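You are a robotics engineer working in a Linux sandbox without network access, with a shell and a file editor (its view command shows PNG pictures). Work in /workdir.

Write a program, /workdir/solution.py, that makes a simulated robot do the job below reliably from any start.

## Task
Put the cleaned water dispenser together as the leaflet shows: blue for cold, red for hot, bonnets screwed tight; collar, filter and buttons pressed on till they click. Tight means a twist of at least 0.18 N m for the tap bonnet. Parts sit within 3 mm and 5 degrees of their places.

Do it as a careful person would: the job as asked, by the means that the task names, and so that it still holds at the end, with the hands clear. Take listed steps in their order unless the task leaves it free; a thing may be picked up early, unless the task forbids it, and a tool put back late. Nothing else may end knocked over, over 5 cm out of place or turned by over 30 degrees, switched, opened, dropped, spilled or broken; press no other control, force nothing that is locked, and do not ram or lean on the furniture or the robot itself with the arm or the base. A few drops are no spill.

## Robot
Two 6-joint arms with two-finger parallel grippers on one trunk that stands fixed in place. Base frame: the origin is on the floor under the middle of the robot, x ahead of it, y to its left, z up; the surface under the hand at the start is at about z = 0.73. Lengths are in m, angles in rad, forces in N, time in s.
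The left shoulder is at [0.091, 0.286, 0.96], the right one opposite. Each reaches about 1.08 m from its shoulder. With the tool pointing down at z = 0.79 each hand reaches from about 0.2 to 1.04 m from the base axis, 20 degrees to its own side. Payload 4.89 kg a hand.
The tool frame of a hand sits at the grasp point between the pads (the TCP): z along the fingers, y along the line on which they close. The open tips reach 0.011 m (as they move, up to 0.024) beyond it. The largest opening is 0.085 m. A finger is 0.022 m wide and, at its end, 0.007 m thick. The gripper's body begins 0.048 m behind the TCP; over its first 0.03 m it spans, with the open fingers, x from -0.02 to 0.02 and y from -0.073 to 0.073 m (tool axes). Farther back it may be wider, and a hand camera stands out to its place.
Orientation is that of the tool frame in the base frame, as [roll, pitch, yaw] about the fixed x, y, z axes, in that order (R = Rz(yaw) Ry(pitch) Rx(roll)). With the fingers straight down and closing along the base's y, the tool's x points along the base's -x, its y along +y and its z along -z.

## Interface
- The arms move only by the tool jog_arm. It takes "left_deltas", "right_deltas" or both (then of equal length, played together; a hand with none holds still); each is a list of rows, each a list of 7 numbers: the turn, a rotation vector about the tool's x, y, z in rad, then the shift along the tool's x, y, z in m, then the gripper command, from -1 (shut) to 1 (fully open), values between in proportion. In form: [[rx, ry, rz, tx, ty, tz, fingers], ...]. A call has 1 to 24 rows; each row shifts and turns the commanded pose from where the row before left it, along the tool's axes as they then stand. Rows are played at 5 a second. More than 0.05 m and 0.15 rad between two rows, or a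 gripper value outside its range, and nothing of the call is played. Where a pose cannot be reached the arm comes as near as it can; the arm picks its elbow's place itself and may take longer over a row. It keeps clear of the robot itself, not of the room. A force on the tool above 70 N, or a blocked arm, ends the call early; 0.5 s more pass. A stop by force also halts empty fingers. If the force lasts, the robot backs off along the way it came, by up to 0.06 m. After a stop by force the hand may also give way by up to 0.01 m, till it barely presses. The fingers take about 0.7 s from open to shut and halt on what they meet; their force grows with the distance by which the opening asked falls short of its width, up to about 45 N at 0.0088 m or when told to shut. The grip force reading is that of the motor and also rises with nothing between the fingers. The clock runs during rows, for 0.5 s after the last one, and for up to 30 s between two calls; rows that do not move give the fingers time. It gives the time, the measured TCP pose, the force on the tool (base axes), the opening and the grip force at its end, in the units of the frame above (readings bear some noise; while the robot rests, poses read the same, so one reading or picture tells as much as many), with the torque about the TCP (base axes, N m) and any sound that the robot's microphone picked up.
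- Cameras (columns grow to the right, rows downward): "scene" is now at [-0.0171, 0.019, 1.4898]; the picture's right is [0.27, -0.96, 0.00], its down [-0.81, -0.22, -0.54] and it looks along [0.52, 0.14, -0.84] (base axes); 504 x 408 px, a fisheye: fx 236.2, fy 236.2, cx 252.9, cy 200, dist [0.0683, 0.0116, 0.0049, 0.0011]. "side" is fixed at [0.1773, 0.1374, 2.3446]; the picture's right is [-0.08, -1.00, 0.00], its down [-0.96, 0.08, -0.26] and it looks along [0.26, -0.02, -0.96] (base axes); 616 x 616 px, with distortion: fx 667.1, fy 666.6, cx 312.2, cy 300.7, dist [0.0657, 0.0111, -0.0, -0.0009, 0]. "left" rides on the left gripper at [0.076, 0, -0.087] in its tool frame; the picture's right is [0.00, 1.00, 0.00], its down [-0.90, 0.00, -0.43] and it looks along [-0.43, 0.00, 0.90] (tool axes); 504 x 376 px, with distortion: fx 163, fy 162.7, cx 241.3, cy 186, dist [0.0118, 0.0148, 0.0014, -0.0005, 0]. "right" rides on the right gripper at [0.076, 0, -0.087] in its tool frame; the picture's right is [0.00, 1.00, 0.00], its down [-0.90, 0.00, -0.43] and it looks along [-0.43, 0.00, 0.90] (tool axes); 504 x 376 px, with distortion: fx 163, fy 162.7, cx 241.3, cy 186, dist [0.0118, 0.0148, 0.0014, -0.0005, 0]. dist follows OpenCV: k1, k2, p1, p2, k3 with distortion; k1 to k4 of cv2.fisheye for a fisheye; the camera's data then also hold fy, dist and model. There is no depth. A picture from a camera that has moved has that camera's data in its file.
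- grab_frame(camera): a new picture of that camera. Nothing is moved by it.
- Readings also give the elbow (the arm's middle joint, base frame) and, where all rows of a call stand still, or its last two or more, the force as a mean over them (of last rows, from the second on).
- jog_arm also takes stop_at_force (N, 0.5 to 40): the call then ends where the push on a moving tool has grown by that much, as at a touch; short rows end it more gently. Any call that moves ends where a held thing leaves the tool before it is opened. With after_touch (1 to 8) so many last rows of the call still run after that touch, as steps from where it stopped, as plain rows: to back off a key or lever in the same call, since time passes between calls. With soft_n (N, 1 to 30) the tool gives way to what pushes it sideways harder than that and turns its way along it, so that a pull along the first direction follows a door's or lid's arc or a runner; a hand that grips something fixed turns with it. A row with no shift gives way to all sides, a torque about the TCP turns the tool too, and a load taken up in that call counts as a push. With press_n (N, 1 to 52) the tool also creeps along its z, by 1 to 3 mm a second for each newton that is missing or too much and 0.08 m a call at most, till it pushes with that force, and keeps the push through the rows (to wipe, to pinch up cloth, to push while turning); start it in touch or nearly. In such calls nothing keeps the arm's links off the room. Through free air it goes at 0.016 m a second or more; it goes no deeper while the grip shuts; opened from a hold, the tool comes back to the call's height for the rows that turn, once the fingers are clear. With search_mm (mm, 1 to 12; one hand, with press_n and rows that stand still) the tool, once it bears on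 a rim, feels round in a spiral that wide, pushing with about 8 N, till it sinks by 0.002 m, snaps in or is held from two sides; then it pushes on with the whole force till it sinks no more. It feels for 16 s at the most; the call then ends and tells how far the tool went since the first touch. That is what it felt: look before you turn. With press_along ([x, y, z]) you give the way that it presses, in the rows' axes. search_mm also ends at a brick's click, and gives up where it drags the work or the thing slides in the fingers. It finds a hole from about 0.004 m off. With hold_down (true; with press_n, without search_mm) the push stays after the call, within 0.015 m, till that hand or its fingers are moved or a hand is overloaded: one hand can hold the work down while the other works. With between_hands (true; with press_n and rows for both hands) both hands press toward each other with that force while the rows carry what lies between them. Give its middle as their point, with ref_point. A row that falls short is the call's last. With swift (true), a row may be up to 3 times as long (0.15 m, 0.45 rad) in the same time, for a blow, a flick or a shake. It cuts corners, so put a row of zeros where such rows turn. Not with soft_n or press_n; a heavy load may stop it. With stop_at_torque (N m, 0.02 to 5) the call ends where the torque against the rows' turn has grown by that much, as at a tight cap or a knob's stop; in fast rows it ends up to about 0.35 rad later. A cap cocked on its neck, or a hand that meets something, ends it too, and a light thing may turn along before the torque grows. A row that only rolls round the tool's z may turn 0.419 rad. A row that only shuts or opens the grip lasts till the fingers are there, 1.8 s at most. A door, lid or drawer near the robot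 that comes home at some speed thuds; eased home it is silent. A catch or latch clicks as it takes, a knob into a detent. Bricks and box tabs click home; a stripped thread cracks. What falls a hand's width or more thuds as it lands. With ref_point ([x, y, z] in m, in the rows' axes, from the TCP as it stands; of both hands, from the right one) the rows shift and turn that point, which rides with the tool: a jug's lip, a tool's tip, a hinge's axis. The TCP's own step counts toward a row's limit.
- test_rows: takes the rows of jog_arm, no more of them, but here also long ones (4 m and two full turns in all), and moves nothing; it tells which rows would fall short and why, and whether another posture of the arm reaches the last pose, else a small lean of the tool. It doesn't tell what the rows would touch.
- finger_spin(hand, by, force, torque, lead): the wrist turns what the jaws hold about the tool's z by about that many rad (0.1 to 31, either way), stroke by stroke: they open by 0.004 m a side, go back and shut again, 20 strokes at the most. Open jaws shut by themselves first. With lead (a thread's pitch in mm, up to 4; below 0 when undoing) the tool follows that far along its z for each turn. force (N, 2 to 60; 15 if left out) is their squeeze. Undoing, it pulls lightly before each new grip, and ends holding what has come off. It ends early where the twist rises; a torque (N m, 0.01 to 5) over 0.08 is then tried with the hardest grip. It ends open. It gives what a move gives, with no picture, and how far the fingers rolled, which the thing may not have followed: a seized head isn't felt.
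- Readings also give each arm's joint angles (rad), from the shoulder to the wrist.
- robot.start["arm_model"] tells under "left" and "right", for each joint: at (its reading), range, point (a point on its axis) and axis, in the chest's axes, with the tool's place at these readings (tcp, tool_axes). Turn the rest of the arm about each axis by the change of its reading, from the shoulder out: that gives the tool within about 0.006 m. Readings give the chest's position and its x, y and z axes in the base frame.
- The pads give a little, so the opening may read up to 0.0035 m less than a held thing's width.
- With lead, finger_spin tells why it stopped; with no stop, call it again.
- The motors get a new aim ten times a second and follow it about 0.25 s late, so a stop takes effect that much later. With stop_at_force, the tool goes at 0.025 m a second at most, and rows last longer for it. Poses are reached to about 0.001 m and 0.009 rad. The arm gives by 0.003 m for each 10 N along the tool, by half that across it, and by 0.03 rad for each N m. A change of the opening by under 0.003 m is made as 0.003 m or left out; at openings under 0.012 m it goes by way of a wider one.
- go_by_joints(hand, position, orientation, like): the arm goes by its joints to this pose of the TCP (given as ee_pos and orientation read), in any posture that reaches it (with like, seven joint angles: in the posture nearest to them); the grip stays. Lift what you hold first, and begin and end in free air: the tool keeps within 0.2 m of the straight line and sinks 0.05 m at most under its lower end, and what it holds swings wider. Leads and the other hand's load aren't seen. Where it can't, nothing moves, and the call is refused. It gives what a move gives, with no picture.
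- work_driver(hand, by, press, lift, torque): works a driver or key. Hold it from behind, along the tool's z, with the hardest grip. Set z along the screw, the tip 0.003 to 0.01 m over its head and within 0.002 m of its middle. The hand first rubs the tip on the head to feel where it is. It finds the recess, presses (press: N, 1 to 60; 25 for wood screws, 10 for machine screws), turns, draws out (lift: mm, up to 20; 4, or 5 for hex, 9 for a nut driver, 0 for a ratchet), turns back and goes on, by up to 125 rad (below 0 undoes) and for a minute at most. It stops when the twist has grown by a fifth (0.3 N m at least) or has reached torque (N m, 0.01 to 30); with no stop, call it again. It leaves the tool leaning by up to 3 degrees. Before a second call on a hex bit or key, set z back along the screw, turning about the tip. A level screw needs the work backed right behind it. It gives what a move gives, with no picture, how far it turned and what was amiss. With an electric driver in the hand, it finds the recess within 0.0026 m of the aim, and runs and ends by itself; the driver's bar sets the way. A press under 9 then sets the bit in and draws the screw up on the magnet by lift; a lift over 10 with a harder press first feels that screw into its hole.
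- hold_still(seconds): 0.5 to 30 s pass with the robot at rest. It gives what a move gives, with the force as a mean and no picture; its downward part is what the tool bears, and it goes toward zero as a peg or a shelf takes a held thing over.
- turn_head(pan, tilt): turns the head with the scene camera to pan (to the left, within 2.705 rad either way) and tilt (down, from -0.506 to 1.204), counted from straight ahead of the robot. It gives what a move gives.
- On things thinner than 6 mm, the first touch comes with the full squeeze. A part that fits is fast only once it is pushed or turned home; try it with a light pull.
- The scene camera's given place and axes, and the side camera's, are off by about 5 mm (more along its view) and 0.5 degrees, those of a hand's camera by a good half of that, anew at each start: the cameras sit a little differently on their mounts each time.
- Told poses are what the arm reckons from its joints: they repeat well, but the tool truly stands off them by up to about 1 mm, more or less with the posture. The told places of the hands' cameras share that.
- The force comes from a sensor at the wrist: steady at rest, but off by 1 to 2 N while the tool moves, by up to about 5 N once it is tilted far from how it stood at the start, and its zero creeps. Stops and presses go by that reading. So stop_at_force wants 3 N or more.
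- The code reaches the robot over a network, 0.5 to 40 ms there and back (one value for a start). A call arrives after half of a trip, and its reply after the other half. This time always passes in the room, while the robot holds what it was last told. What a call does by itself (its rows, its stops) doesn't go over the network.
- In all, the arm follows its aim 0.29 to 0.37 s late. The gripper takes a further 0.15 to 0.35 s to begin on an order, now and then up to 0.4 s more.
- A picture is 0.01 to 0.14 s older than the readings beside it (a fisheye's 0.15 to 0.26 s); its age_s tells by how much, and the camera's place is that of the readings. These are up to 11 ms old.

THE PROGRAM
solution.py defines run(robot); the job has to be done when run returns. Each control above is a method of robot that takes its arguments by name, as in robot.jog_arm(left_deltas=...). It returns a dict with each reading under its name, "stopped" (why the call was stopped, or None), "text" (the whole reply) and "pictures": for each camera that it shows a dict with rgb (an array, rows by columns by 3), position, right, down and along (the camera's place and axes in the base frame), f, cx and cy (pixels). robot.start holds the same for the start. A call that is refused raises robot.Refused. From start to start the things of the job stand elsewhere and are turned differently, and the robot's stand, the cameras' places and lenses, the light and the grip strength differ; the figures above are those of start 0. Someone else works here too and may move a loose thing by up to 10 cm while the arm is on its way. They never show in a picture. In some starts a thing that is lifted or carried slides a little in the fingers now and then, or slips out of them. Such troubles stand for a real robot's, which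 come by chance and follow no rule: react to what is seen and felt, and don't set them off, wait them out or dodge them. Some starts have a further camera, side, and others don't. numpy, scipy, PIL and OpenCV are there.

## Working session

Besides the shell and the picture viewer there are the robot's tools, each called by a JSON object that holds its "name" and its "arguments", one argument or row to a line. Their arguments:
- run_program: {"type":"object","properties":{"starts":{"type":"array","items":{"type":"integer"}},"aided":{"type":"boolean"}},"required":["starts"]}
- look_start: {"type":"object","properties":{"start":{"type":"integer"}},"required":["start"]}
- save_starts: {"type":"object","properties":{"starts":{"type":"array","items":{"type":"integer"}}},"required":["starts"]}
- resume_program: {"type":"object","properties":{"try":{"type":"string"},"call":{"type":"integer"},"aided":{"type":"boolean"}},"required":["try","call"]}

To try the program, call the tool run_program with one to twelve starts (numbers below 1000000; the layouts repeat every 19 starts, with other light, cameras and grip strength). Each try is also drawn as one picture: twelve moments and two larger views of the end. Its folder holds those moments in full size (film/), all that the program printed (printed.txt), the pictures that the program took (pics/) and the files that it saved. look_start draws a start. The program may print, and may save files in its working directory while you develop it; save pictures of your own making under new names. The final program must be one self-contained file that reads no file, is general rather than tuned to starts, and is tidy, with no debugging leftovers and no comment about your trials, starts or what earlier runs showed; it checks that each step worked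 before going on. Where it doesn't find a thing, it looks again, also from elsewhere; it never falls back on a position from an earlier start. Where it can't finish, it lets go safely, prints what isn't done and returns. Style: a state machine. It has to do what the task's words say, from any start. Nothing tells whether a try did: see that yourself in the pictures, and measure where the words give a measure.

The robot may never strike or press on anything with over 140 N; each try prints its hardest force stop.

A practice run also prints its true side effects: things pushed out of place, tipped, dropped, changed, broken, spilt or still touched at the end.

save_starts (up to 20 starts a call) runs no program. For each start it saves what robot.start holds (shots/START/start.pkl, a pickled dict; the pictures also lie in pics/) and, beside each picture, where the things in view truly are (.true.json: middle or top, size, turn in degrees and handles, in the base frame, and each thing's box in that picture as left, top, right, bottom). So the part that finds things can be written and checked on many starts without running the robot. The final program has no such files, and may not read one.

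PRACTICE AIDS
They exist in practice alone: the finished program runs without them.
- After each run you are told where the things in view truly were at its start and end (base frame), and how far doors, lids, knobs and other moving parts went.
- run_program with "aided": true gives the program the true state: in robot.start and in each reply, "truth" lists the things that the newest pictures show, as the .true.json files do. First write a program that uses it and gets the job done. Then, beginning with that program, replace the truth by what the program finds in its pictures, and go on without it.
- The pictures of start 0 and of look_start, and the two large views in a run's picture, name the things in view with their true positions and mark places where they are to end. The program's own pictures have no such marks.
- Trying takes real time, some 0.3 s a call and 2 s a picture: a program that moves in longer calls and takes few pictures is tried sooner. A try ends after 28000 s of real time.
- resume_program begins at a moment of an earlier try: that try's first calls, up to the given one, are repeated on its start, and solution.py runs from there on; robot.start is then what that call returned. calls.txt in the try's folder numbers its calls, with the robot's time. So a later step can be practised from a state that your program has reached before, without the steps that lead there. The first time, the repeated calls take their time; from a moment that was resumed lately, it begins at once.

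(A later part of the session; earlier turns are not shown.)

```bash
cd /workdir; cat src/d_plan.py src/e_motion.py
```

```text
# ------------------------------------------------------------------------------------------------
# Planning
# ------------------------------------------------------------------------------------------------

# How the hand holds a part: the width between the pads and, in the part's frame, the hand's lean and yaw
# and the place of the fingertips.
Grasp = namedtuple("Grasp", "width lean yaw tip")
# One carry: the hand takes the part at `pick` and sets it down at `place`, on the seat or on `spot`.
Carry = namedtuple("Carry", "cost side grasp pick place spot", defaults=[None])

LEAST_GAP = 0.003
HOVER = 0.04
ARRIVAL = 0.02
YAWS = np.arange(36) * PI / 18
LEANS = np.radians([0, -10, 10, -20, 20, -30, 30, -40, 40, -45, 45])
STEEP_LEANS = np.radians([45, 50, 55, 60, 65, -35, -40, -45])
PAN_DIP = np.radians(5)
TRUNK = Solid(0, .82, 0, .17, .58, x=.02)


def taking_width(grasp):
    return grasp.width + 0.014


def leaving_width(grasp):
    return max(grasp.width + 0.008, 0.014)


def lean_cost(lean):
    """Upright is best; with the camera turned downward, it judges distances on the table poorly."""
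    return 2.5 * abs(lean) + 2.0 * max(-lean, 0)


def upright_grasp(width, tips, lean, yaw=0.0, x=0.0, y=0.0):
    """The grasp of a standing part at x, y, with the lowest edge of the fingertips at the height `tips`."""
    past = 0.014 * lean * np.cos(lean)
    return Grasp(width, lean, yaw, (x - past * np.cos(yaw), y - past * np.sin(yaw), tips + PAD_HALF_WIDTH * abs(np.sin(lean))))


def holding_poses(foot, yaws, grasp, tilt=0.0):
    """Poses in which the pads hold a part whose foot is at `foot`, one for each of the part's yaws."""
    yaws = np.asarray(yaws, float)
    poses = np.stack(np.broadcast_arrays(0.0, 0.0, 0.0, yaws + grasp.yaw, grasp.lean + tilt * np.cos(grasp.yaw)), -1)
    x, y, z = turn((0, tilt, 0)) @ grasp.tip
    aside = (x + 1j * y) * np.exp(1j * yaws)
    tips = foot + np.stack([aside.real, aside.imag, z + 0 * yaws], -1)
    poses[..., :3] = tips - tool_axes(poses)[..., 2] * tip_depth(grasp.width)
    return poses


def pressing_pose(top, yaw, lean):
    """The pose in which the lowest edge of the shut fingertips rests on this point."""
    pose = np.array([0, 0, 0, yaw, lean])
    edge = -PAD_HALF_WIDTH * np.sign(lean) if abs(lean) > 0.05 else 0.0
    pose[:3] = top - tool_axes(pose) @ (edge, 0, tip_depth(0.0))
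    return pose


def part_yaws(kind, frame):
    """The yaws that a part in this frame may as well be said to have."""
    return frame.yaw + (YAWS[:1] if np.sin(frame.tilt) > 0.1 else YAWS[::18] if kind.oblong else YAWS)


def moving_grasps(kind):
    """Grasps from above, by the part's middle."""
    yaws = (PI / 2,) if kind is PAN else YAWS[:18:3] if kind is GRILLE else (0.0,)
    return [upright_grasp(kind.width, kind.tips, lean, yaw) for lean in LEANS for yaw in yaws]


def spare_grasps(kind, tilt, final):
    """Grasps for when something stands in the way: the pan toward one end, a lying cylinder by both its ends."""
    if kind is PAN:
        return [upright_grasp(kind.width, kind.tips, lean, PI / 2, 0.0, y) for lean in LEANS for y in (-.045, -.025, .025, .045)]
    grasps = [upright_grasp(kind.height, 0.002, lean, yaw, 0.0, y) for lean in LEANS[:7] for yaw in (-PI / 2, PI / 2)
              for y in np.linspace(-1, 1, 5) * (kind.radius + 0.003) if tilt == final == 90]
    return [grasp._replace(tip=(kind.radius - grasp.tip[2], grasp.tip[1], kind.height / 2)) for grasp in grasps]


def fitting_grasps(kind):
    """Pan and grille go under the taps, so they are held near one end: the pan by its front wall."""
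    if not kind.oblong:
        return moving_grasps(kind)
    width, tips, x, ys = (.0025, .013, .0277, (.035, .045)) if kind is PAN else (.05, .002, 0.0, (.045, .055))
    return [upright_grasp(width, tips, lean, end * np.sign(lean) * PI / 2, x, end * y)
            for lean in STEEP_LEANS for end in (-1, 1) for y in ys]


@functools.lru_cache(maxsize=None)
def turning_grasps(kind, tilt, final):
    """Grasps by which a round part that rests at one tilt can be set down at another (both in degrees)."""
    tips = np.mgrid[-.016:.0161:.001, 0:1, -.016:.075:.001].reshape(3, -1).T
    finger = np.mgrid[-PAD_HALF_WIDTH:PAD_HALF_WIDTH:5j, 0:1, 0:.06:11j].reshape(3, -1).T
    rests = [kind.resting(0, 0, 0, 0, np.radians(angle)) for angle in (tilt, final)]
    grasps = []
    for slant in np.radians(np.arange(-60 - final, 61 - tilt, 5 if tilt > final + 60 else 15)):
        axes = turn((0, slant, 0))
        points = tips[:, None] + finger @ axes.T
        room = np.min([rest.outer(points)[..., 2].min(1) for rest in rests], axis=0)
        for solid in (solid for solid in kind.solids if solid.radius < 0.02):
            core = (np.outer(np.arange(solid.z0 + .001, solid.z1 - .001, .0005), UP) - tips[:, None]) @ axes
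            held = 0.0005 * np.sum((np.abs(core[..., 0]) < .01) & (np.abs(core[..., 2] - .016) < .015), 1)
            able = (room > 0.0015) & (held > 0.003)
            for wider in (other for other in kind.solids if other.radius > solid.radius):
                able &= wider.distance(points.reshape(-1, 3)).reshape(len(tips), -1).min(1) > 0.002
            if able.any():
                best = np.argmax(able * (np.minimum(held, .014) + np.minimum(room, .004) - 0.05 * np.abs(core[..., 0].mean(1))))
                grasps += [Grasp(2 * solid.radius, slant * np.cos(yaw), yaw, tuple(tips[best])) for yaw in (0.0, PI)]
    return grasps


def span(a, b):
    """A measure of the way between poses: about how far the parts of the hand travel."""
    step = np.asarray(b) - a
    return length(step[..., :3]) + 0.1 * np.abs(step[..., 3]) + 0.25 * np.abs(step[..., 4])


def fine_line(a, b, spacing=0.008):
    return chain(a, b, int(span(a, b) / spacing) + 2)


class Planner:
    """Chooses grasps and ways for one arm at a time, the other standing where `resting` says."""

    def __init__(self, world, arms, resting):
        self.world, self.arms, self.resting = world, arms, dict(resting)
        self.random = np.random.default_rng(0)

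    def spheres(self, side, poses, hand):
        arm = self.arms[side]
        joints = arm.solve(poses)
        links, link_radii = arm.link_spheres(joints)
        centres = np.einsum("nij,mj->nmi", tool_axes(poses), hand[:, :3]) + poses[:, None, :3]
        return joints, np.concatenate([links, centres], 1), np.r_[link_radii, hand[:, 3]]

    def examine(self, side, poses, opening, load=None, without=None):
        """For each pose the least free space round the arm (negative if out of reach), and a cost."""
        poses = np.reshape(poses, (-1, 5))
        free, cost = np.full(len(poses), -1.0), np.full(len(poses), np.inf)
        hand = hand_spheres(round(opening, 3))
        hand = hand if load is None else np.vstack([load, hand])
        able = np.flatnonzero(self.arms[side].solve(poses)["ease"] > 0)
        for batch in np.array_split(able, len(able) // 400 + 1) if len(able) else ():
            joints, centres, radii = self.spheres(side, poses[batch], hand)
            slack = np.r_[np.zeros(len(radii) - len(hand)), hand[:, 4]]
            gaps = self.world.gaps(centres.reshape(-1, 3), np.tile(radii, len(batch)), without)
            gaps = gaps.reshape(len(batch), -1) + slack
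            gaps[:, :-len(hand)] -= 0.005
            free[batch] = np.minimum(gaps.min(1), self.robot_gap(side, centres, radii, len(hand)))
            weights = np.where(slack > 0.002, 0.02, radii / 0.02)
            cost[batch] = np.exp(-np.maximum(gaps, 0) / 0.006) @ weights + 1.5 * np.exp(-joints["ease"] / 0.15)
        return free, np.where(free >= LEAST_GAP, cost, np.inf)

    def robot_gap(self, side, centres, radii, hand_size):
        """Free space between an arm and the trunk, its own upper arm and the other arm."""
        def between(points, sizes, others, other_sizes):
            return (length(points[:, :, None] - others[:, None]) - sizes[:, None] - other_sizes).min((1, 2))

        other = "left" if side == "right" else "right"
        bulky = np.vstack([hand_spheres(FULL_OPENING)[-11:], (0, 0, -.035, .075, 0)])
        _, parked, parked_radii = self.spheres(other, self.resting[other][None], bulky)
        big = np.flatnonzero(radii > 0.02)
        tool = big[big >= len(radii) - hand_size]
        trunk = TRUNK.distance(centres[:, big].reshape(-1, 3)).reshape(len(centres), -1) - radii[big]
        return np.min([trunk.min(1), between(centres[:, big[::2]], radii[big[::2]], parked, parked_radii) - 0.03,
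                       between(centres[:, tool], radii[tool], centres[:, :9:2], radii[:9:2]) - 0.03], axis=0)

    def descent_cost(self, side, poses, height, opening, without=None):
        """The cost of coming straight down by `height` onto each of the poses."""
        _, cost = self.examine(side, poses, opening, without=without)
        for lift in np.linspace(0, height, int(height / 0.015) + 2)[:0:-1]:
            able = np.isfinite(cost)
            cost[able] = np.maximum(cost[able], self.examine(side, raised(poses[able], lift), opening, None, without)[1])
        return cost

    def table_option(self, side, part, frame, grasp):
        """Cost and pose of the best way to hold the part where it stands on the table in this frame."""
        poses = holding_poses(frame.origin, part_yaws(part.kind, frame), grasp, frame.tilt)
        cost = self.descent_cost(side, poses, HOVER, taking_width(grasp), part)
        cost += 0.1 * (1 - np.cos(poses[:, 3]))
        return cost.min(), self.arms[side].unwound(poses[cost.argmin()])

    def seat_option(self, side, step, part, grasp):
        """Cost and pose of the best way to hold the part on its seat, the camera facing the front panel."""
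        frame = self.world.release(step)
        poses = holding_poses(frame.origin, part_yaws(step.kind, frame), grasp)
        cost = self.descent_cost(side, poses, standoff(step) + ARRIVAL, leaving_width(grasp), part)
        if step.kind is BONNET:
            room = self.stroke_room(side, step, poses[0, 3] - grasp.yaw, grasp, part, LEAST_GAP)
            cost += np.where(room >= 2, 10 / np.maximum(room, 1), np.inf)
        if step.kind is PAN:
            dipped = poses + (0, 0, 0.012, 0, PAN_DIP * np.sign(grasp.lean))
            cost = np.maximum(cost, self.examine(side, dipped, grasp.width, without=part)[1])
        cost += 0.0 if step.kind.oblong else 0.4 * (1 + np.cos(poses[:, 3] - self.world.dispenser.yaw))
        return cost.min(), self.arms[side].unwound(poses[cost.argmin()])

    def stroke_room(self, side, step, yaw, grasp, part, gap):
        """From each of the YAWS, counted from `yaw`, by how many of them the hand can turn a bonnet clockwise."""
        poses = holding_poses(self.world.seat(step).origin, yaw + YAWS, grasp)
        able = self.examine(side, poses, leaving_width(grasp), without=part)[0] >= gap
        able &= self.arms[side].solve(poses)["ease"] > 10 * gap
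        return np.cumprod([np.roll(able, k) for k in range(13)], axis=0)[1:].sum(0)

    def carries(self, step, parts, leeway):
        """Ways to fit one of the parts, best first.

        Where it costs over `leeway` more to take a part as it must be held on its seat, it is first set down elsewhere.
        """
        fits = sorted(((cost + lean_cost(grasp.lean) * (not step.kind.oblong), side, grasp, pose)
                       for side in self.arms for grasp in fitting_grasps(step.kind)
                       for cost, pose in [self.seat_option(side, step, parts[0], grasp)] if cost < 1e3),
                      key=lambda fit: fit[0])
        direct = sorted(((Carry(cost + more, side, grasp, pick, place), part)
                         for cost, side, grasp, place in fits for part in parts if part.frame.tilt < 0.1
                         for more, pick in [self.table_option(side, part, part.frame, grasp)] if more < np.inf),
                        key=lambda option: option[0].cost)[:8]
        indirect = ((carry, part) for part in parts for carry in self.handovers(part, fits[:1] + fits[1:12:5]))
        if direct and direct[0][0].cost < fits[0][0] + leeway:
            return itertools.chain(direct, indirect)
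        return itertools.chain(itertools.islice(indirect, 12), direct)

    def clearings(self, parts):
        """Ways to move other parts that stand close to one of these, the closest first."""
        def gap(other):
            points = np.vstack([part.middle for part in parts])
            return min(solid.distance(other.frame.inner(points)).min() for solid in other.kind.solids)

        for other in sorted(self.world.loose, key=gap):
            if other not in parts and gap(other) < 0.1:
                yield from ((carry, other) for carry in self.moves(other, self.takes(other, other.frame, 0), 0))

    def free_spots(self, part):
        """Places on the table with room for the part, the roomiest first."""
        xy = np.mgrid[0.3:0.95:0.05, -0.55:0.56:0.05].reshape(2, -1).T
        points = np.c_[xy, np.full(len(xy), self.world.table + 0.1)]
        room = np.min([self.world.gaps(points + height * UP, np.zeros(len(xy)), part, 0.3)
                       for height in (0.0, 0.1)], axis=0)
        for kind, frame in self.world.bodies(part):
            room = np.minimum(room, length(xy - frame.origin[:2]) - kind.radius + 0.03)
        room = np.minimum(room, self.world.clutter.inland(xy) + 0.02) - part.kind.radius
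        fit = (room > 0.02) & (self.world.dispenser.inner(points)[:, :2] ** 2 @ (1, 1) > (0.2 + part.kind.radius) ** 2)
        order = np.argsort(0.1 * length(xy - self.world.dispenser.origin[:2]) - room)
        return xy[order[fit[order]]]

    def takes(self, part, frame, final):
        """Ways to take the part where it rests in this frame, so that it can be set down at the `final` tilt."""
        kind, tilt = part.kind, round(np.degrees(frame.tilt))
        for grasps in (turning_grasps(kind, tilt, final) if tilt else moving_grasps(kind), spare_grasps(kind, tilt, final)):
            takes = [(cost + lean_cost(pose[4]), side, grasp, pose) for side in self.arms for grasp in grasps
                     for cost, pose in [self.table_option(side, part, frame, grasp)] if cost < np.inf]
            if takes:
                break
        return sorted(takes, key=lambda take: take[0])

    def moves(self, part, takes, final, onward=lambda frame: 0.0):
        """Carries that leave the part on a free spot at the `final` tilt, in a frame whose `onward` cost is low."""
        kind, found = part.kind, []
        for spot in self.free_spots(part)[:60] if takes else ():
            frames = [kind.resting(*spot, self.world.table, yaw, np.radians(final))
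                      for yaw in (YAWS[::3] if final else YAWS[:18:3] if kind.oblong else YAWS[:1])]
            for later, frame in sorted(zip(map(onward, frames), frames), key=lambda pair: pair[0])[:4]:
                options = (Carry(cost + more + later, side, grasp, pick, place, frame) for cost, side, grasp, pick in takes[:8]
                           for more, place in [self.table_option(side, part, frame, grasp)] if more < np.inf)
                found += itertools.islice(options, 3 * (later < np.inf))
            if len({id(carry.spot) for carry in found}) >= 12:
                break
        return sorted(found, key=lambda carry: carry.cost)[:4]

    def handovers(self, part, fits):
        """Carries to a spot from which one of the `fits` can take the part, or from which it can be stood up."""
        def standing(frame):
            return min([take[0] for take in self.takes(part, frame, 0)], default=np.inf)

        takes = self.takes(part, part.frame, 0)
        for _, side, grasp, _ in fits:
            yield from self.moves(part, takes, 0, lambda frame: self.table_option(side, part, frame, grasp)[0])
        if part.frame.tilt > 0.1:
            final = min(round(np.degrees(part.frame.tilt)), 80 if part.kind is BAFFLE else 97 if part.kind is VALVE else 90)
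            yield from self.moves(part, self.takes(part, part.frame, final), final, standing)

    def viewpoints(self, targets, sides, yaws=YAWS[::3], facing=UP):
        """Sides and poses, best first, from which a camera sees the targets from near by, and from `facing`."""
        targets = targets[::len(targets) // 16 + 1]
        eyes = targets.mean(0) + np.mgrid[-.3:.31:.06, -.3:.31:.06, .14:.45:.06].reshape(3, -1).T
        rays = targets - eyes[:, None]
        sighted = self.world.in_line_of_sight(np.repeat(eyes, len(targets), 0), np.tile(targets, (len(eyes), 1)))
        worth = sighted.reshape(len(eyes), -1) * np.maximum(-rays @ facing / length(rays), 0) ** 2 / (length(rays) + 0.2)
        options = []
        for yaw, lean in itertools.product(yaws, (-0.4, 0.0, 0.4, 0.8)):
            axes = tool_axes((0, 0, 0, yaw, lean))
            x, y, z = np.moveaxis(rays @ axes, -1, 0)
            gain = np.sum(worth * ((np.abs(x) < 0.45 * z) & (np.abs(y) < 0.8 * z)) * z / length(rays), 1) * (1 - 0.15 * abs(lean))
            poses = np.c_[eyes - axes @ CAMERA, np.tile((yaw, lean), (len(eyes), 1))]
            for side in sides:
                able = np.flatnonzero((gain > 0) & (self.arms[side].solve(poses)["ease"] > 0.1))
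                able = able[np.argsort(-gain[able])[:30]]
                able = able[self.examine(side, poses[able], FULL_OPENING)[0] > 0.03]
                options += [(gain[i], side, self.arms[side].unwound(poses[i])) for i in able[:1]]
        return [(side, pose) for _, side, pose in sorted(options, key=lambda option: -option[0])]

    def nudges(self, contact, outward, travel, leeway, without):
        """Side and first pose, best first, for shut fingers to push inward at `contact`, or within `leeway` of it."""
        tips = np.mgrid[-PAD_HALF_WIDTH:PAD_HALF_WIDTH:23j, -.007:.007:2j, -.012:0:13j].reshape(3, -1).T + tip_depth(0.0) * UP
        options = []
        for side, arm in self.arms.items():
            poses = np.vstack([holding_poses(contact, YAWS, upright_grasp(0, 0, lean)) for lean in (-0.4, 0.4, *STEEP_LEANS)])
            points = np.einsum("nij,mj->nmi", tool_axes(poses), tips) + poses[:, None, :3] - contact
            foremost = np.where(points[..., 2] < 0.004, points @ outward, 1.0).argmin(1)
            poses[:, :3] -= points[np.arange(len(poses)), foremost] * (1, 1, 0)
            for aside in np.linspace(-leeway, leeway, 5):
                moved = poses + np.r_[aside * np.cross(UP, outward), 0, 0]
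                cost = self.descent_cost(side, moved, 0.02, 0.0, without) + 60 * abs(aside)
                cost += self.examine(side, moved - np.r_[travel * outward, 0, 0], 0.0, without=without)[1]
                options += [(cost[i], side, arm.unwound(moved[i])) for i in np.argsort(cost)[:2] if cost[i] < np.inf]
        return [(side, pose) for _, side, pose in sorted(options, key=lambda option: option[0])]

    def route(self, side, start, goal, opening, load=None, without=None):
        """Waypoints from start to goal that touch nothing: up, across and down if that can be done."""
        start, goal = self.arms[side].unwound([start, goal])
        ends = self.examine(side, [start, goal], opening, load, without)[0] - 0.001
        if ends[1] < 0:
            return None

        def clear(a, b, margin):
            line = fine_line(a, b)
            needed = np.minimum(margin, np.minimum(ends[0] + 0.2 * span(start, line), ends[1] + 0.2 * span(goal, line)))
            return all(np.all(self.examine(side, line[part], opening, load, without)[0] >= needed[part])
                       for part in (slice(2, None, 6), slice(None)))

        if span(start, goal) < 0.05 and clear(start, goal, 0.008):
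            return [goal]
        lowest = max(start[2], goal[2], self.world.table + 0.14)
        for margin in (0.025, 0.012):
            for height in lowest + np.arange(0, 0.3, 0.03):
                way = [start, raised(start, height - start[2]), raised(goal, height - goal[2]), goal]
                if all(clear(way[k], way[k + 1], margin) for k in (1, 0, 2)):
                    return way[1:]
        for margin in (0.015, 0.008):
            way = self.explore(start, goal, functools.partial(clear, margin=margin))
            if way:
                return way[1:]
        return None

    def explore(self, start, goal, clear):
        """Grows a tree of straight moves from each end till they meet, and shortens the way."""
        low = np.minimum(start, goal) - (0.2, 0.2, 0.0, 0.4, 0.0)
        high = np.maximum(start, goal) + (0.2, 0.2, 0.3, 0.4, 0.0)
        trees = [[start]], [[goal]]
        for count in range(500):
            grown, other = trees if count % 2 else trees[::-1]
            aim = self.random.uniform(low, high)
            branch = min(grown, key=lambda way: span(way[-1], aim))
            tip = branch[-1] + (aim - branch[-1]) * min(1.0, self.random.uniform(0.03, 0.15) / span(branch[-1], aim))
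            if not clear(branch[-1], tip):
                continue
            grown.append(branch + [tip])
            meeting = min(other, key=lambda way: span(way[-1], tip))
            if clear(tip, meeting[-1]):
                way = grown[-1] + meeting[::-1]
                way, short = (way if grown is trees[0] else way[::-1]), [start]
                while len(way) > 1:
                    way = way[next(k for k in range(len(way) - 1, 0, -1) if k == 1 or clear(way[0], way[k])):]
                    short.append(way[0])
                return short
        return None


# ------------------------------------------------------------------------------------------------
# Moving the hands
# ------------------------------------------------------------------------------------------------

class Link:
    """Calls the robot, and keeps its latest readings and the sounds that it has heard."""

    def __init__(self, robot):
        self.robot, self.reply, self.sounds = robot, robot.start, []

    def call(self, control, **arguments):
        try:
            self.reply = getattr(self.robot, control)(**arguments)
        except self.robot.Refused as refusal:
            raise Trouble(f"{control} was refused: {refusal}")
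        self.sounds += [line for line in self.reply["text"].splitlines() if line.startswith("heard")]
        return self.reply


class Hand:
    """One arm with its gripper. Every move starts from the measured pose."""

    def __init__(self, link, side):
        self.link, self.side = link, side
        self.model = ArmModel(link.robot.start["arm_model"][side], link.robot.start["chest position"])
        self.fingers = 2 * min(self.width / FULL_OPENING, 1.0) - 1

    def reading(self, name):
        return np.array(self.link.reply[f"{self.side}_{name}"], float)

    @property
    def width(self):
        return float(self.reading("gripper_width"))

    @property
    def frame(self):
        return Frame(self.reading("ee_pos"), Rotation.from_euler("xyz", self.reading("orientation")).as_matrix())

    @property
    def pose(self):
        frame = self.frame
        return self.model.unwound([*frame.origin, frame.yaw, np.arctan2(frame.axes[2, 0], -frame.axes[2, 2])])

    def picture(self):
        return self.link.robot.grab_frame(camera=self.side)["pictures"][self.side]

    def rows(self, frames):
        steps = (a.inverse() @ b for a, b in zip([self.frame] + frames, frames))
        return [[*Rotation.from_matrix(step.axes).as_rotvec().tolist(), *step.origin.tolist(), float(self.fingers)]
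                for step in steps]

    def play(self, rows, **options):
        """Plays the rows; returns why they were stopped, or None."""
        for first in range(0, len(rows), 24):
            stopped = self.link.call("jog_arm", **{f"{self.side}_deltas": rows[first:first + 24]}, **options)["stopped"]
            if stopped and "left the tool" in stopped:
                raise Slip("it slipped out of the fingers")
            if stopped:
                return stopped
        return None

    def still(self, count):
        return [[0.0] * 6 + [float(self.fingers)]] * count

    def trace(self, waypoints, stride):
        """Tool frames along straight lines through the waypoints, `stride` apart at most."""
        frames, last = [], self.pose
        for pose in waypoints:
            count = max(span(last, pose) / stride, np.abs(pose[3:] - last[3:]).sum() / 0.13)
            frames += [tool_frame(p) for p in chain(last, pose, int(count) + 2)[1:]]
            last = pose
        return frames

    def can_follow(self, waypoints):
        frames = self.trace(waypoints, 0.04)
        picked = [frames[k] for k in np.unique(np.linspace(0, len(frames) - 1, 24).round().astype(int))]
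        try:
            return "short" not in self.link.robot.test_rows(**{f"{self.side}_deltas": self.rows(picked)})["text"]
        except self.link.robot.Refused:
            return False

    def move(self, waypoints, stride=0.025):
        """Goes through free air, and comes to rest."""
        stopped = self.play(self.rows(self.trace(waypoints, stride)) + self.still(2))
        if stopped or span(self.pose, waypoints[-1]) > 0.012:
            raise Trouble(f"the {self.side} hand did not get there: {stopped or 'out of reach'}")

    def shift(self, offset, stride=0.01):
        frame, count = self.frame, int(length(offset) / stride) + 1
        return self.rows([Frame(frame.origin + np.multiply(offset, k / count), frame.axes) for k in range(1, count + 1)])

    def rise(self, height):
        stopped = height and self.play(self.shift(height * UP) + self.still(2))
        if stopped:
            raise Trouble(f"the {self.side} hand could not rise: {stopped}")

    def settle(self, pose, tolerance=0.0003):
        """Comes to the pose finely. The joints have play, so each try ends on the same way down."""
        radial = (pose[:3] - self.model.base) * (1, 1, 0)
        aside = np.r_[np.cross(UP, radial) * 0.002 / length(radial), 0, 0]
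        for _ in range(5):
            self.move([raised(pose, 0.007) + aside, raised(pose, 0.004), raised(pose, 0.0015), pose], 0.006)
            if length(self.pose[:2] - pose[:2]) < tolerance:
                break

    def feel(self, offset, force=4.0, stride=0.003):
        """Moves by the offset unless it meets something on the way; tells whether it did."""
        stopped = self.play(self.shift(offset, stride), stop_at_force=force)
        if stopped and "as was asked" not in stopped:
            raise Trouble(f"the {self.side} hand was stopped: {stopped}")
        return bool(stopped)

    def press(self, force, rows=None, **options):
        """Pushes straight down with this force."""
        return self.play(rows or self.still(5), press_n=force, press_along=(-self.frame.axes[2]).tolist(), **options)

    def open(self, width):
        self.fingers = 2 * width / FULL_OPENING - 1
        self.play(self.still(2))

    def shut(self):
        self.open(0.0)
```

```bash
cd /workdir; cat src/f1_view.py
```

```text
# ------------------------------------------------------------------------------------------------
# Pictures
# ------------------------------------------------------------------------------------------------

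def sample(image, pixels):
    """The image at these pixels (columns, rows), interpolated; zero outside."""
    flat = np.asarray(pixels, np.float32).reshape(-1, 2)
    padded = np.resize(flat, (len(flat) // 1024 + 1, 1024, 2))
    values = cv2.remap(image, padded, None, cv2.INTER_LINEAR).reshape(-1, *image.shape[2:])
    return values[:len(flat)].reshape(pixels.shape[:-1] + image.shape[2:])


def tones(rgb):
    """The logarithms of red over green, of green over blue, and of red."""
    red, green, blue = np.moveaxis(np.log(rgb + 6), -1, 0)
    return np.stack([red - green, green - blue, red], -1)


def commonest(shown, guess):
    """Of the tones shown, the one that is most common near the guess."""
    for _ in range(4):
        alike = shown[np.all(np.abs(shown - guess) < (0.09, 0.12, 1.0), -1)]
        guess = np.median(alike, 0) if len(alike) > 500 else guess
    return guess


def paint_hull(image, pixels):
    hull = cv2.convexHull(np.round(np.clip(pixels, -4000, 4000) * 16).astype(np.int32))
    cv2.fillConvexPoly(image, hull, 1, cv2.LINE_8, 4)


class View:
    """A picture of a hand camera.

    `mount` corrects the camera's told place, in the tool's axes: a shift, and a turn about the TCP.
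    `wood` is about the tone in which this camera shows the table.
    """

    def __init__(self, picture, tool, opening, mount, wood):
        axes = np.array([picture["right"], picture["down"], picture["along"]]).T
        self.told = tool.inverse() @ Frame(picture["position"], Rotation.from_matrix(axes).as_matrix())
        self.tool, self.opening, self.mount, self.wood = tool, opening, mount, wood
        self.focal = np.array([picture["f"], picture.get("fy", picture["f"])])
        self.centre = np.array([picture["cx"], picture["cy"]])
        self.distortion = np.r_[picture.get("dist", []), np.zeros(5)][:5]
        self.rgb = picture["rgb"].astype(np.float32)
        self.clear = self.free = self.unhidden()

    @property
    def camera(self):
        return self.tool @ Frame(self.mount[:3], turn(self.mount[3:])) @ self.told

    def project(self, points):
        """Pixels of the points; those that the lens cannot see come out far off the picture."""
        local = self.camera.inner(points)
        depth = np.maximum(local[..., 2], np.hypot(local[..., 0], local[..., 1]) / 2.5 + 1e-9)
        x, y = local[..., 0] / depth, local[..., 1] / depth
        k1, k2, p1, p2, k3 = self.distortion
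        r = x * x + y * y
        gain = 1 + r * (k1 + r * (k2 + r * k3))
        bent = np.stack([x * gain + 2 * p1 * x * y + p2 * (r + 2 * x * x),
                         y * gain + 2 * p2 * x * y + p1 * (r + 2 * y * y)], -1)
        return bent * self.focal + self.centre

    def on_level(self, pixels, z):
        """The points at height z that show at these pixels."""
        plain = cv2.undistortPoints(((pixels - self.centre) / self.focal)[:, None], np.eye(3), self.distortion)
        rays = np.c_[plain[:, 0], np.ones(len(pixels))] @ self.camera.axes.T
        return self.camera.origin + rays * (z - self.camera.origin[2]) / np.minimum(rays[:, 2:], -0.01)

    def shows(self, layer, points):
        return sample(self.layers[layer] * self.clear, self.project(points))

    def layers(self):
        """Images from 0 to 1: the brightness, and how surely each pixel is wood or has a part's colour."""
        soft = cv2.GaussianBlur(self.rgb, (0, 0), 0.7)
        shown = tones(soft)
        warm, yellow, light = np.moveaxis(shown - commonest(shown[self.clear > 0][::4], self.wood), -1, 0)

        def ramp(values, start, end):
            return np.clip((values - start) / (end - start), 0, 1).astype(np.float32)

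        cool = -(warm + yellow)
        layers = {"bright": soft[..., 2] / 255, "lit": soft[..., 0] / 255, "red": ramp(warm - 0.3 * yellow, 0.1, 0.6),
                  "green": ramp(yellow - warm, 0.15, 0.55) * ramp(yellow, -0.3, -0.15)}
        layers["blue"] = ramp(cool, 0.3, 0.95) * (1 - layers["green"])
        plain = 1 - np.maximum(layers["red"], layers["green"])
        brown = plain * ramp(cool, 0.42, 0.1) * ramp(layers["bright"], 0.96, 0.88)
        neutral = plain * ramp(cool, 0.95, 0.7)
        layers["wood"] = brown * ramp(light, -1.9, -1.4)
        layers["grey"] = (1 - brown) * neutral
        layers["dark"] = (1 - brown * ramp(light, -0.95, -0.45)) * neutral * ramp(light, -0.1, -0.35)
        return layers

    def unhidden(self):
        """1 where the picture shows something other than the hand itself."""
        hidden = np.zeros(self.rgb.shape[:2], np.uint8)
        ball = np.vstack([np.eye(3), -np.eye(3), (np.indices((2, 2, 2)).reshape(3, -1).T * 2 - 1) / np.sqrt(3)])
        for *centre, radius, _ in hand_spheres(round(self.opening, 3))[:-11]:
            paint_hull(hidden, self.project(self.tool.outer(centre + ball * (radius + 0.002))))
        hidden = np.maximum.accumulate(hidden, axis=0)
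        hidden[:2] = hidden[:, :2] = hidden[:, -2:] = 1
        return (1 - hidden).astype(np.float32)


# ------------------------------------------------------------------------------------------------
# Fitting shapes to pictures
# ------------------------------------------------------------------------------------------------

def outside(view, frame, solids, pixels):
    """About how many pixels each of these lies outside the outline of the solids; negative within."""
    distance = np.full(len(pixels), 1e3)
    for solid in solids:
        ring = cv2.convexHull(view.project(frame.outer(solid.corners)).astype(np.float32))[:, 0]
        normals = (np.roll(ring, -1, axis=0) - ring)[:, ::-1] * (1, -1)
        normals /= length(normals)[:, None] + 1e-9
        distance = np.minimum(distance, (pixels @ normals.T - np.sum(ring * normals, 1)).max(1))
    return distance


def outline(view, frame, solid, spacing=3.0):
    """Points (in the frame) along the solid's outline in the view, and the outward directions in the picture."""
    pixels = view.project(frame.outer(solid.corners)).astype(np.float32)
    ring = cv2.convexHull(pixels, returnPoints=False).ravel()
    ring = np.r_[ring, ring[0]]
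    sides = np.diff(pixels[ring], axis=0)
    run = np.r_[0, np.cumsum(length(sides))]
    at = np.linspace(0, run[-1], int(np.clip(run[-1] / spacing, 12, 160)), endpoint=False)
    side = np.minimum(np.searchsorted(run, at, side="right"), len(sides)) - 1
    points = np.stack([np.interp(at, run, values) for values in solid.corners[ring].T], -1)
    return points, sides[side, ::-1] * (1, -1) / (length(sides[side])[:, None] + 1e-9)


def find_edges(image, pixels, outward, reach):
    """How far outward from each pixel the image falls most steeply, and whether it clearly does."""
    steps = np.arange(-reach - 1, reach + 1.01, 0.5)
    profile = sample(image, pixels[:, None] + steps[:, None] * outward[:, None])
    fall, steps = profile[:, :-2] - profile[:, 2:], steps[1:-1]
    peak = (fall[:, 1:-1] >= fall[:, :-2]) & (fall[:, 1:-1] >= fall[:, 2:])
    best = (peak * fall[:, 1:-1] * np.exp(-0.5 * (steps[1:-1] / reach) ** 2)).argmax(1) + 1
    before, top, after = (fall[np.arange(len(fall)), best + k] for k in (-1, 0, 1))
    offset = steps[best] + 0.25 * (before - after) / np.minimum(before - 2 * top + after, -1e-6)
    return offset, (top > 0.025) & (top >= np.maximum(before, after))


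def fit_outlines(views, marks, place, spread, reaches, visible, bleed=1e-6):
    """Moves a thing till its outlines lie on the edges in the views.

    A mark is a solid, an image layer, and +1 or -1 as the layer is higher or lower inside. `place` gives the thing's
    frame for a vector of corrections, of which `spread` tells the likely sizes. All edges may lie about `bleed` pixels
    too far in or out. Returns the frame, the number of outline points in sight, and the share of them on an edge.
    """
    spread = np.r_[spread, bleed]
    x, expected, close = np.zeros(len(spread)), 0, 0
    for reach in reaches:
        frame, seen, expected = place(x), [], 0
        for view in views:
            for solid, layer, sign in marks:
                points, outward = outline(view, frame, solid)
                pixels = view.project(frame.outer(points))
                keep = np.minimum(*(sample(view.clear, pixels + k * outward) for k in (-reach - 1, reach + 1))) > 0.99
                keep[keep] = visible(view, frame, points[keep], solid)
                if keep.any():
                    offset, found = find_edges(view.layers[layer], pixels[keep], sign * outward[keep], reach)
                    edge = pixels[keep] + sign * offset[:, None] * outward[keep]
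                    seen.append((view, points[keep][found], edge[found], outward[keep][found]))
                    expected += keep.sum()
        groups = [(view, *(np.vstack(column) for column in zip(*(rest for v, *rest in seen if v is view))))
                  for view in dict.fromkeys(view for view, *_ in seen)]

        def misses(x):
            frame = place(x)
            return np.concatenate([np.sum((view.project(frame.outer(points)) - edge) * outward, 1) + x[-1]
                                   for view, points, edge, outward in groups] + [np.zeros(0)])

        for _ in range(3):
            miss = misses(x)
            slopes = np.stack([misses(x + step) - miss for step in np.diag(spread) / 100], -1) * 100
            weights = 1 / (1 + (miss / max(0.4, reach / 4)) ** 2)
            x = x - spread * np.linalg.solve((slopes.T * weights) @ slopes + np.eye(len(x)),
                                             (slopes.T * weights) @ miss + x / spread)
        close = np.sum(np.abs(misses(x)) < 1.0)
    return place(x), expected, close / max(expected, 1)
```

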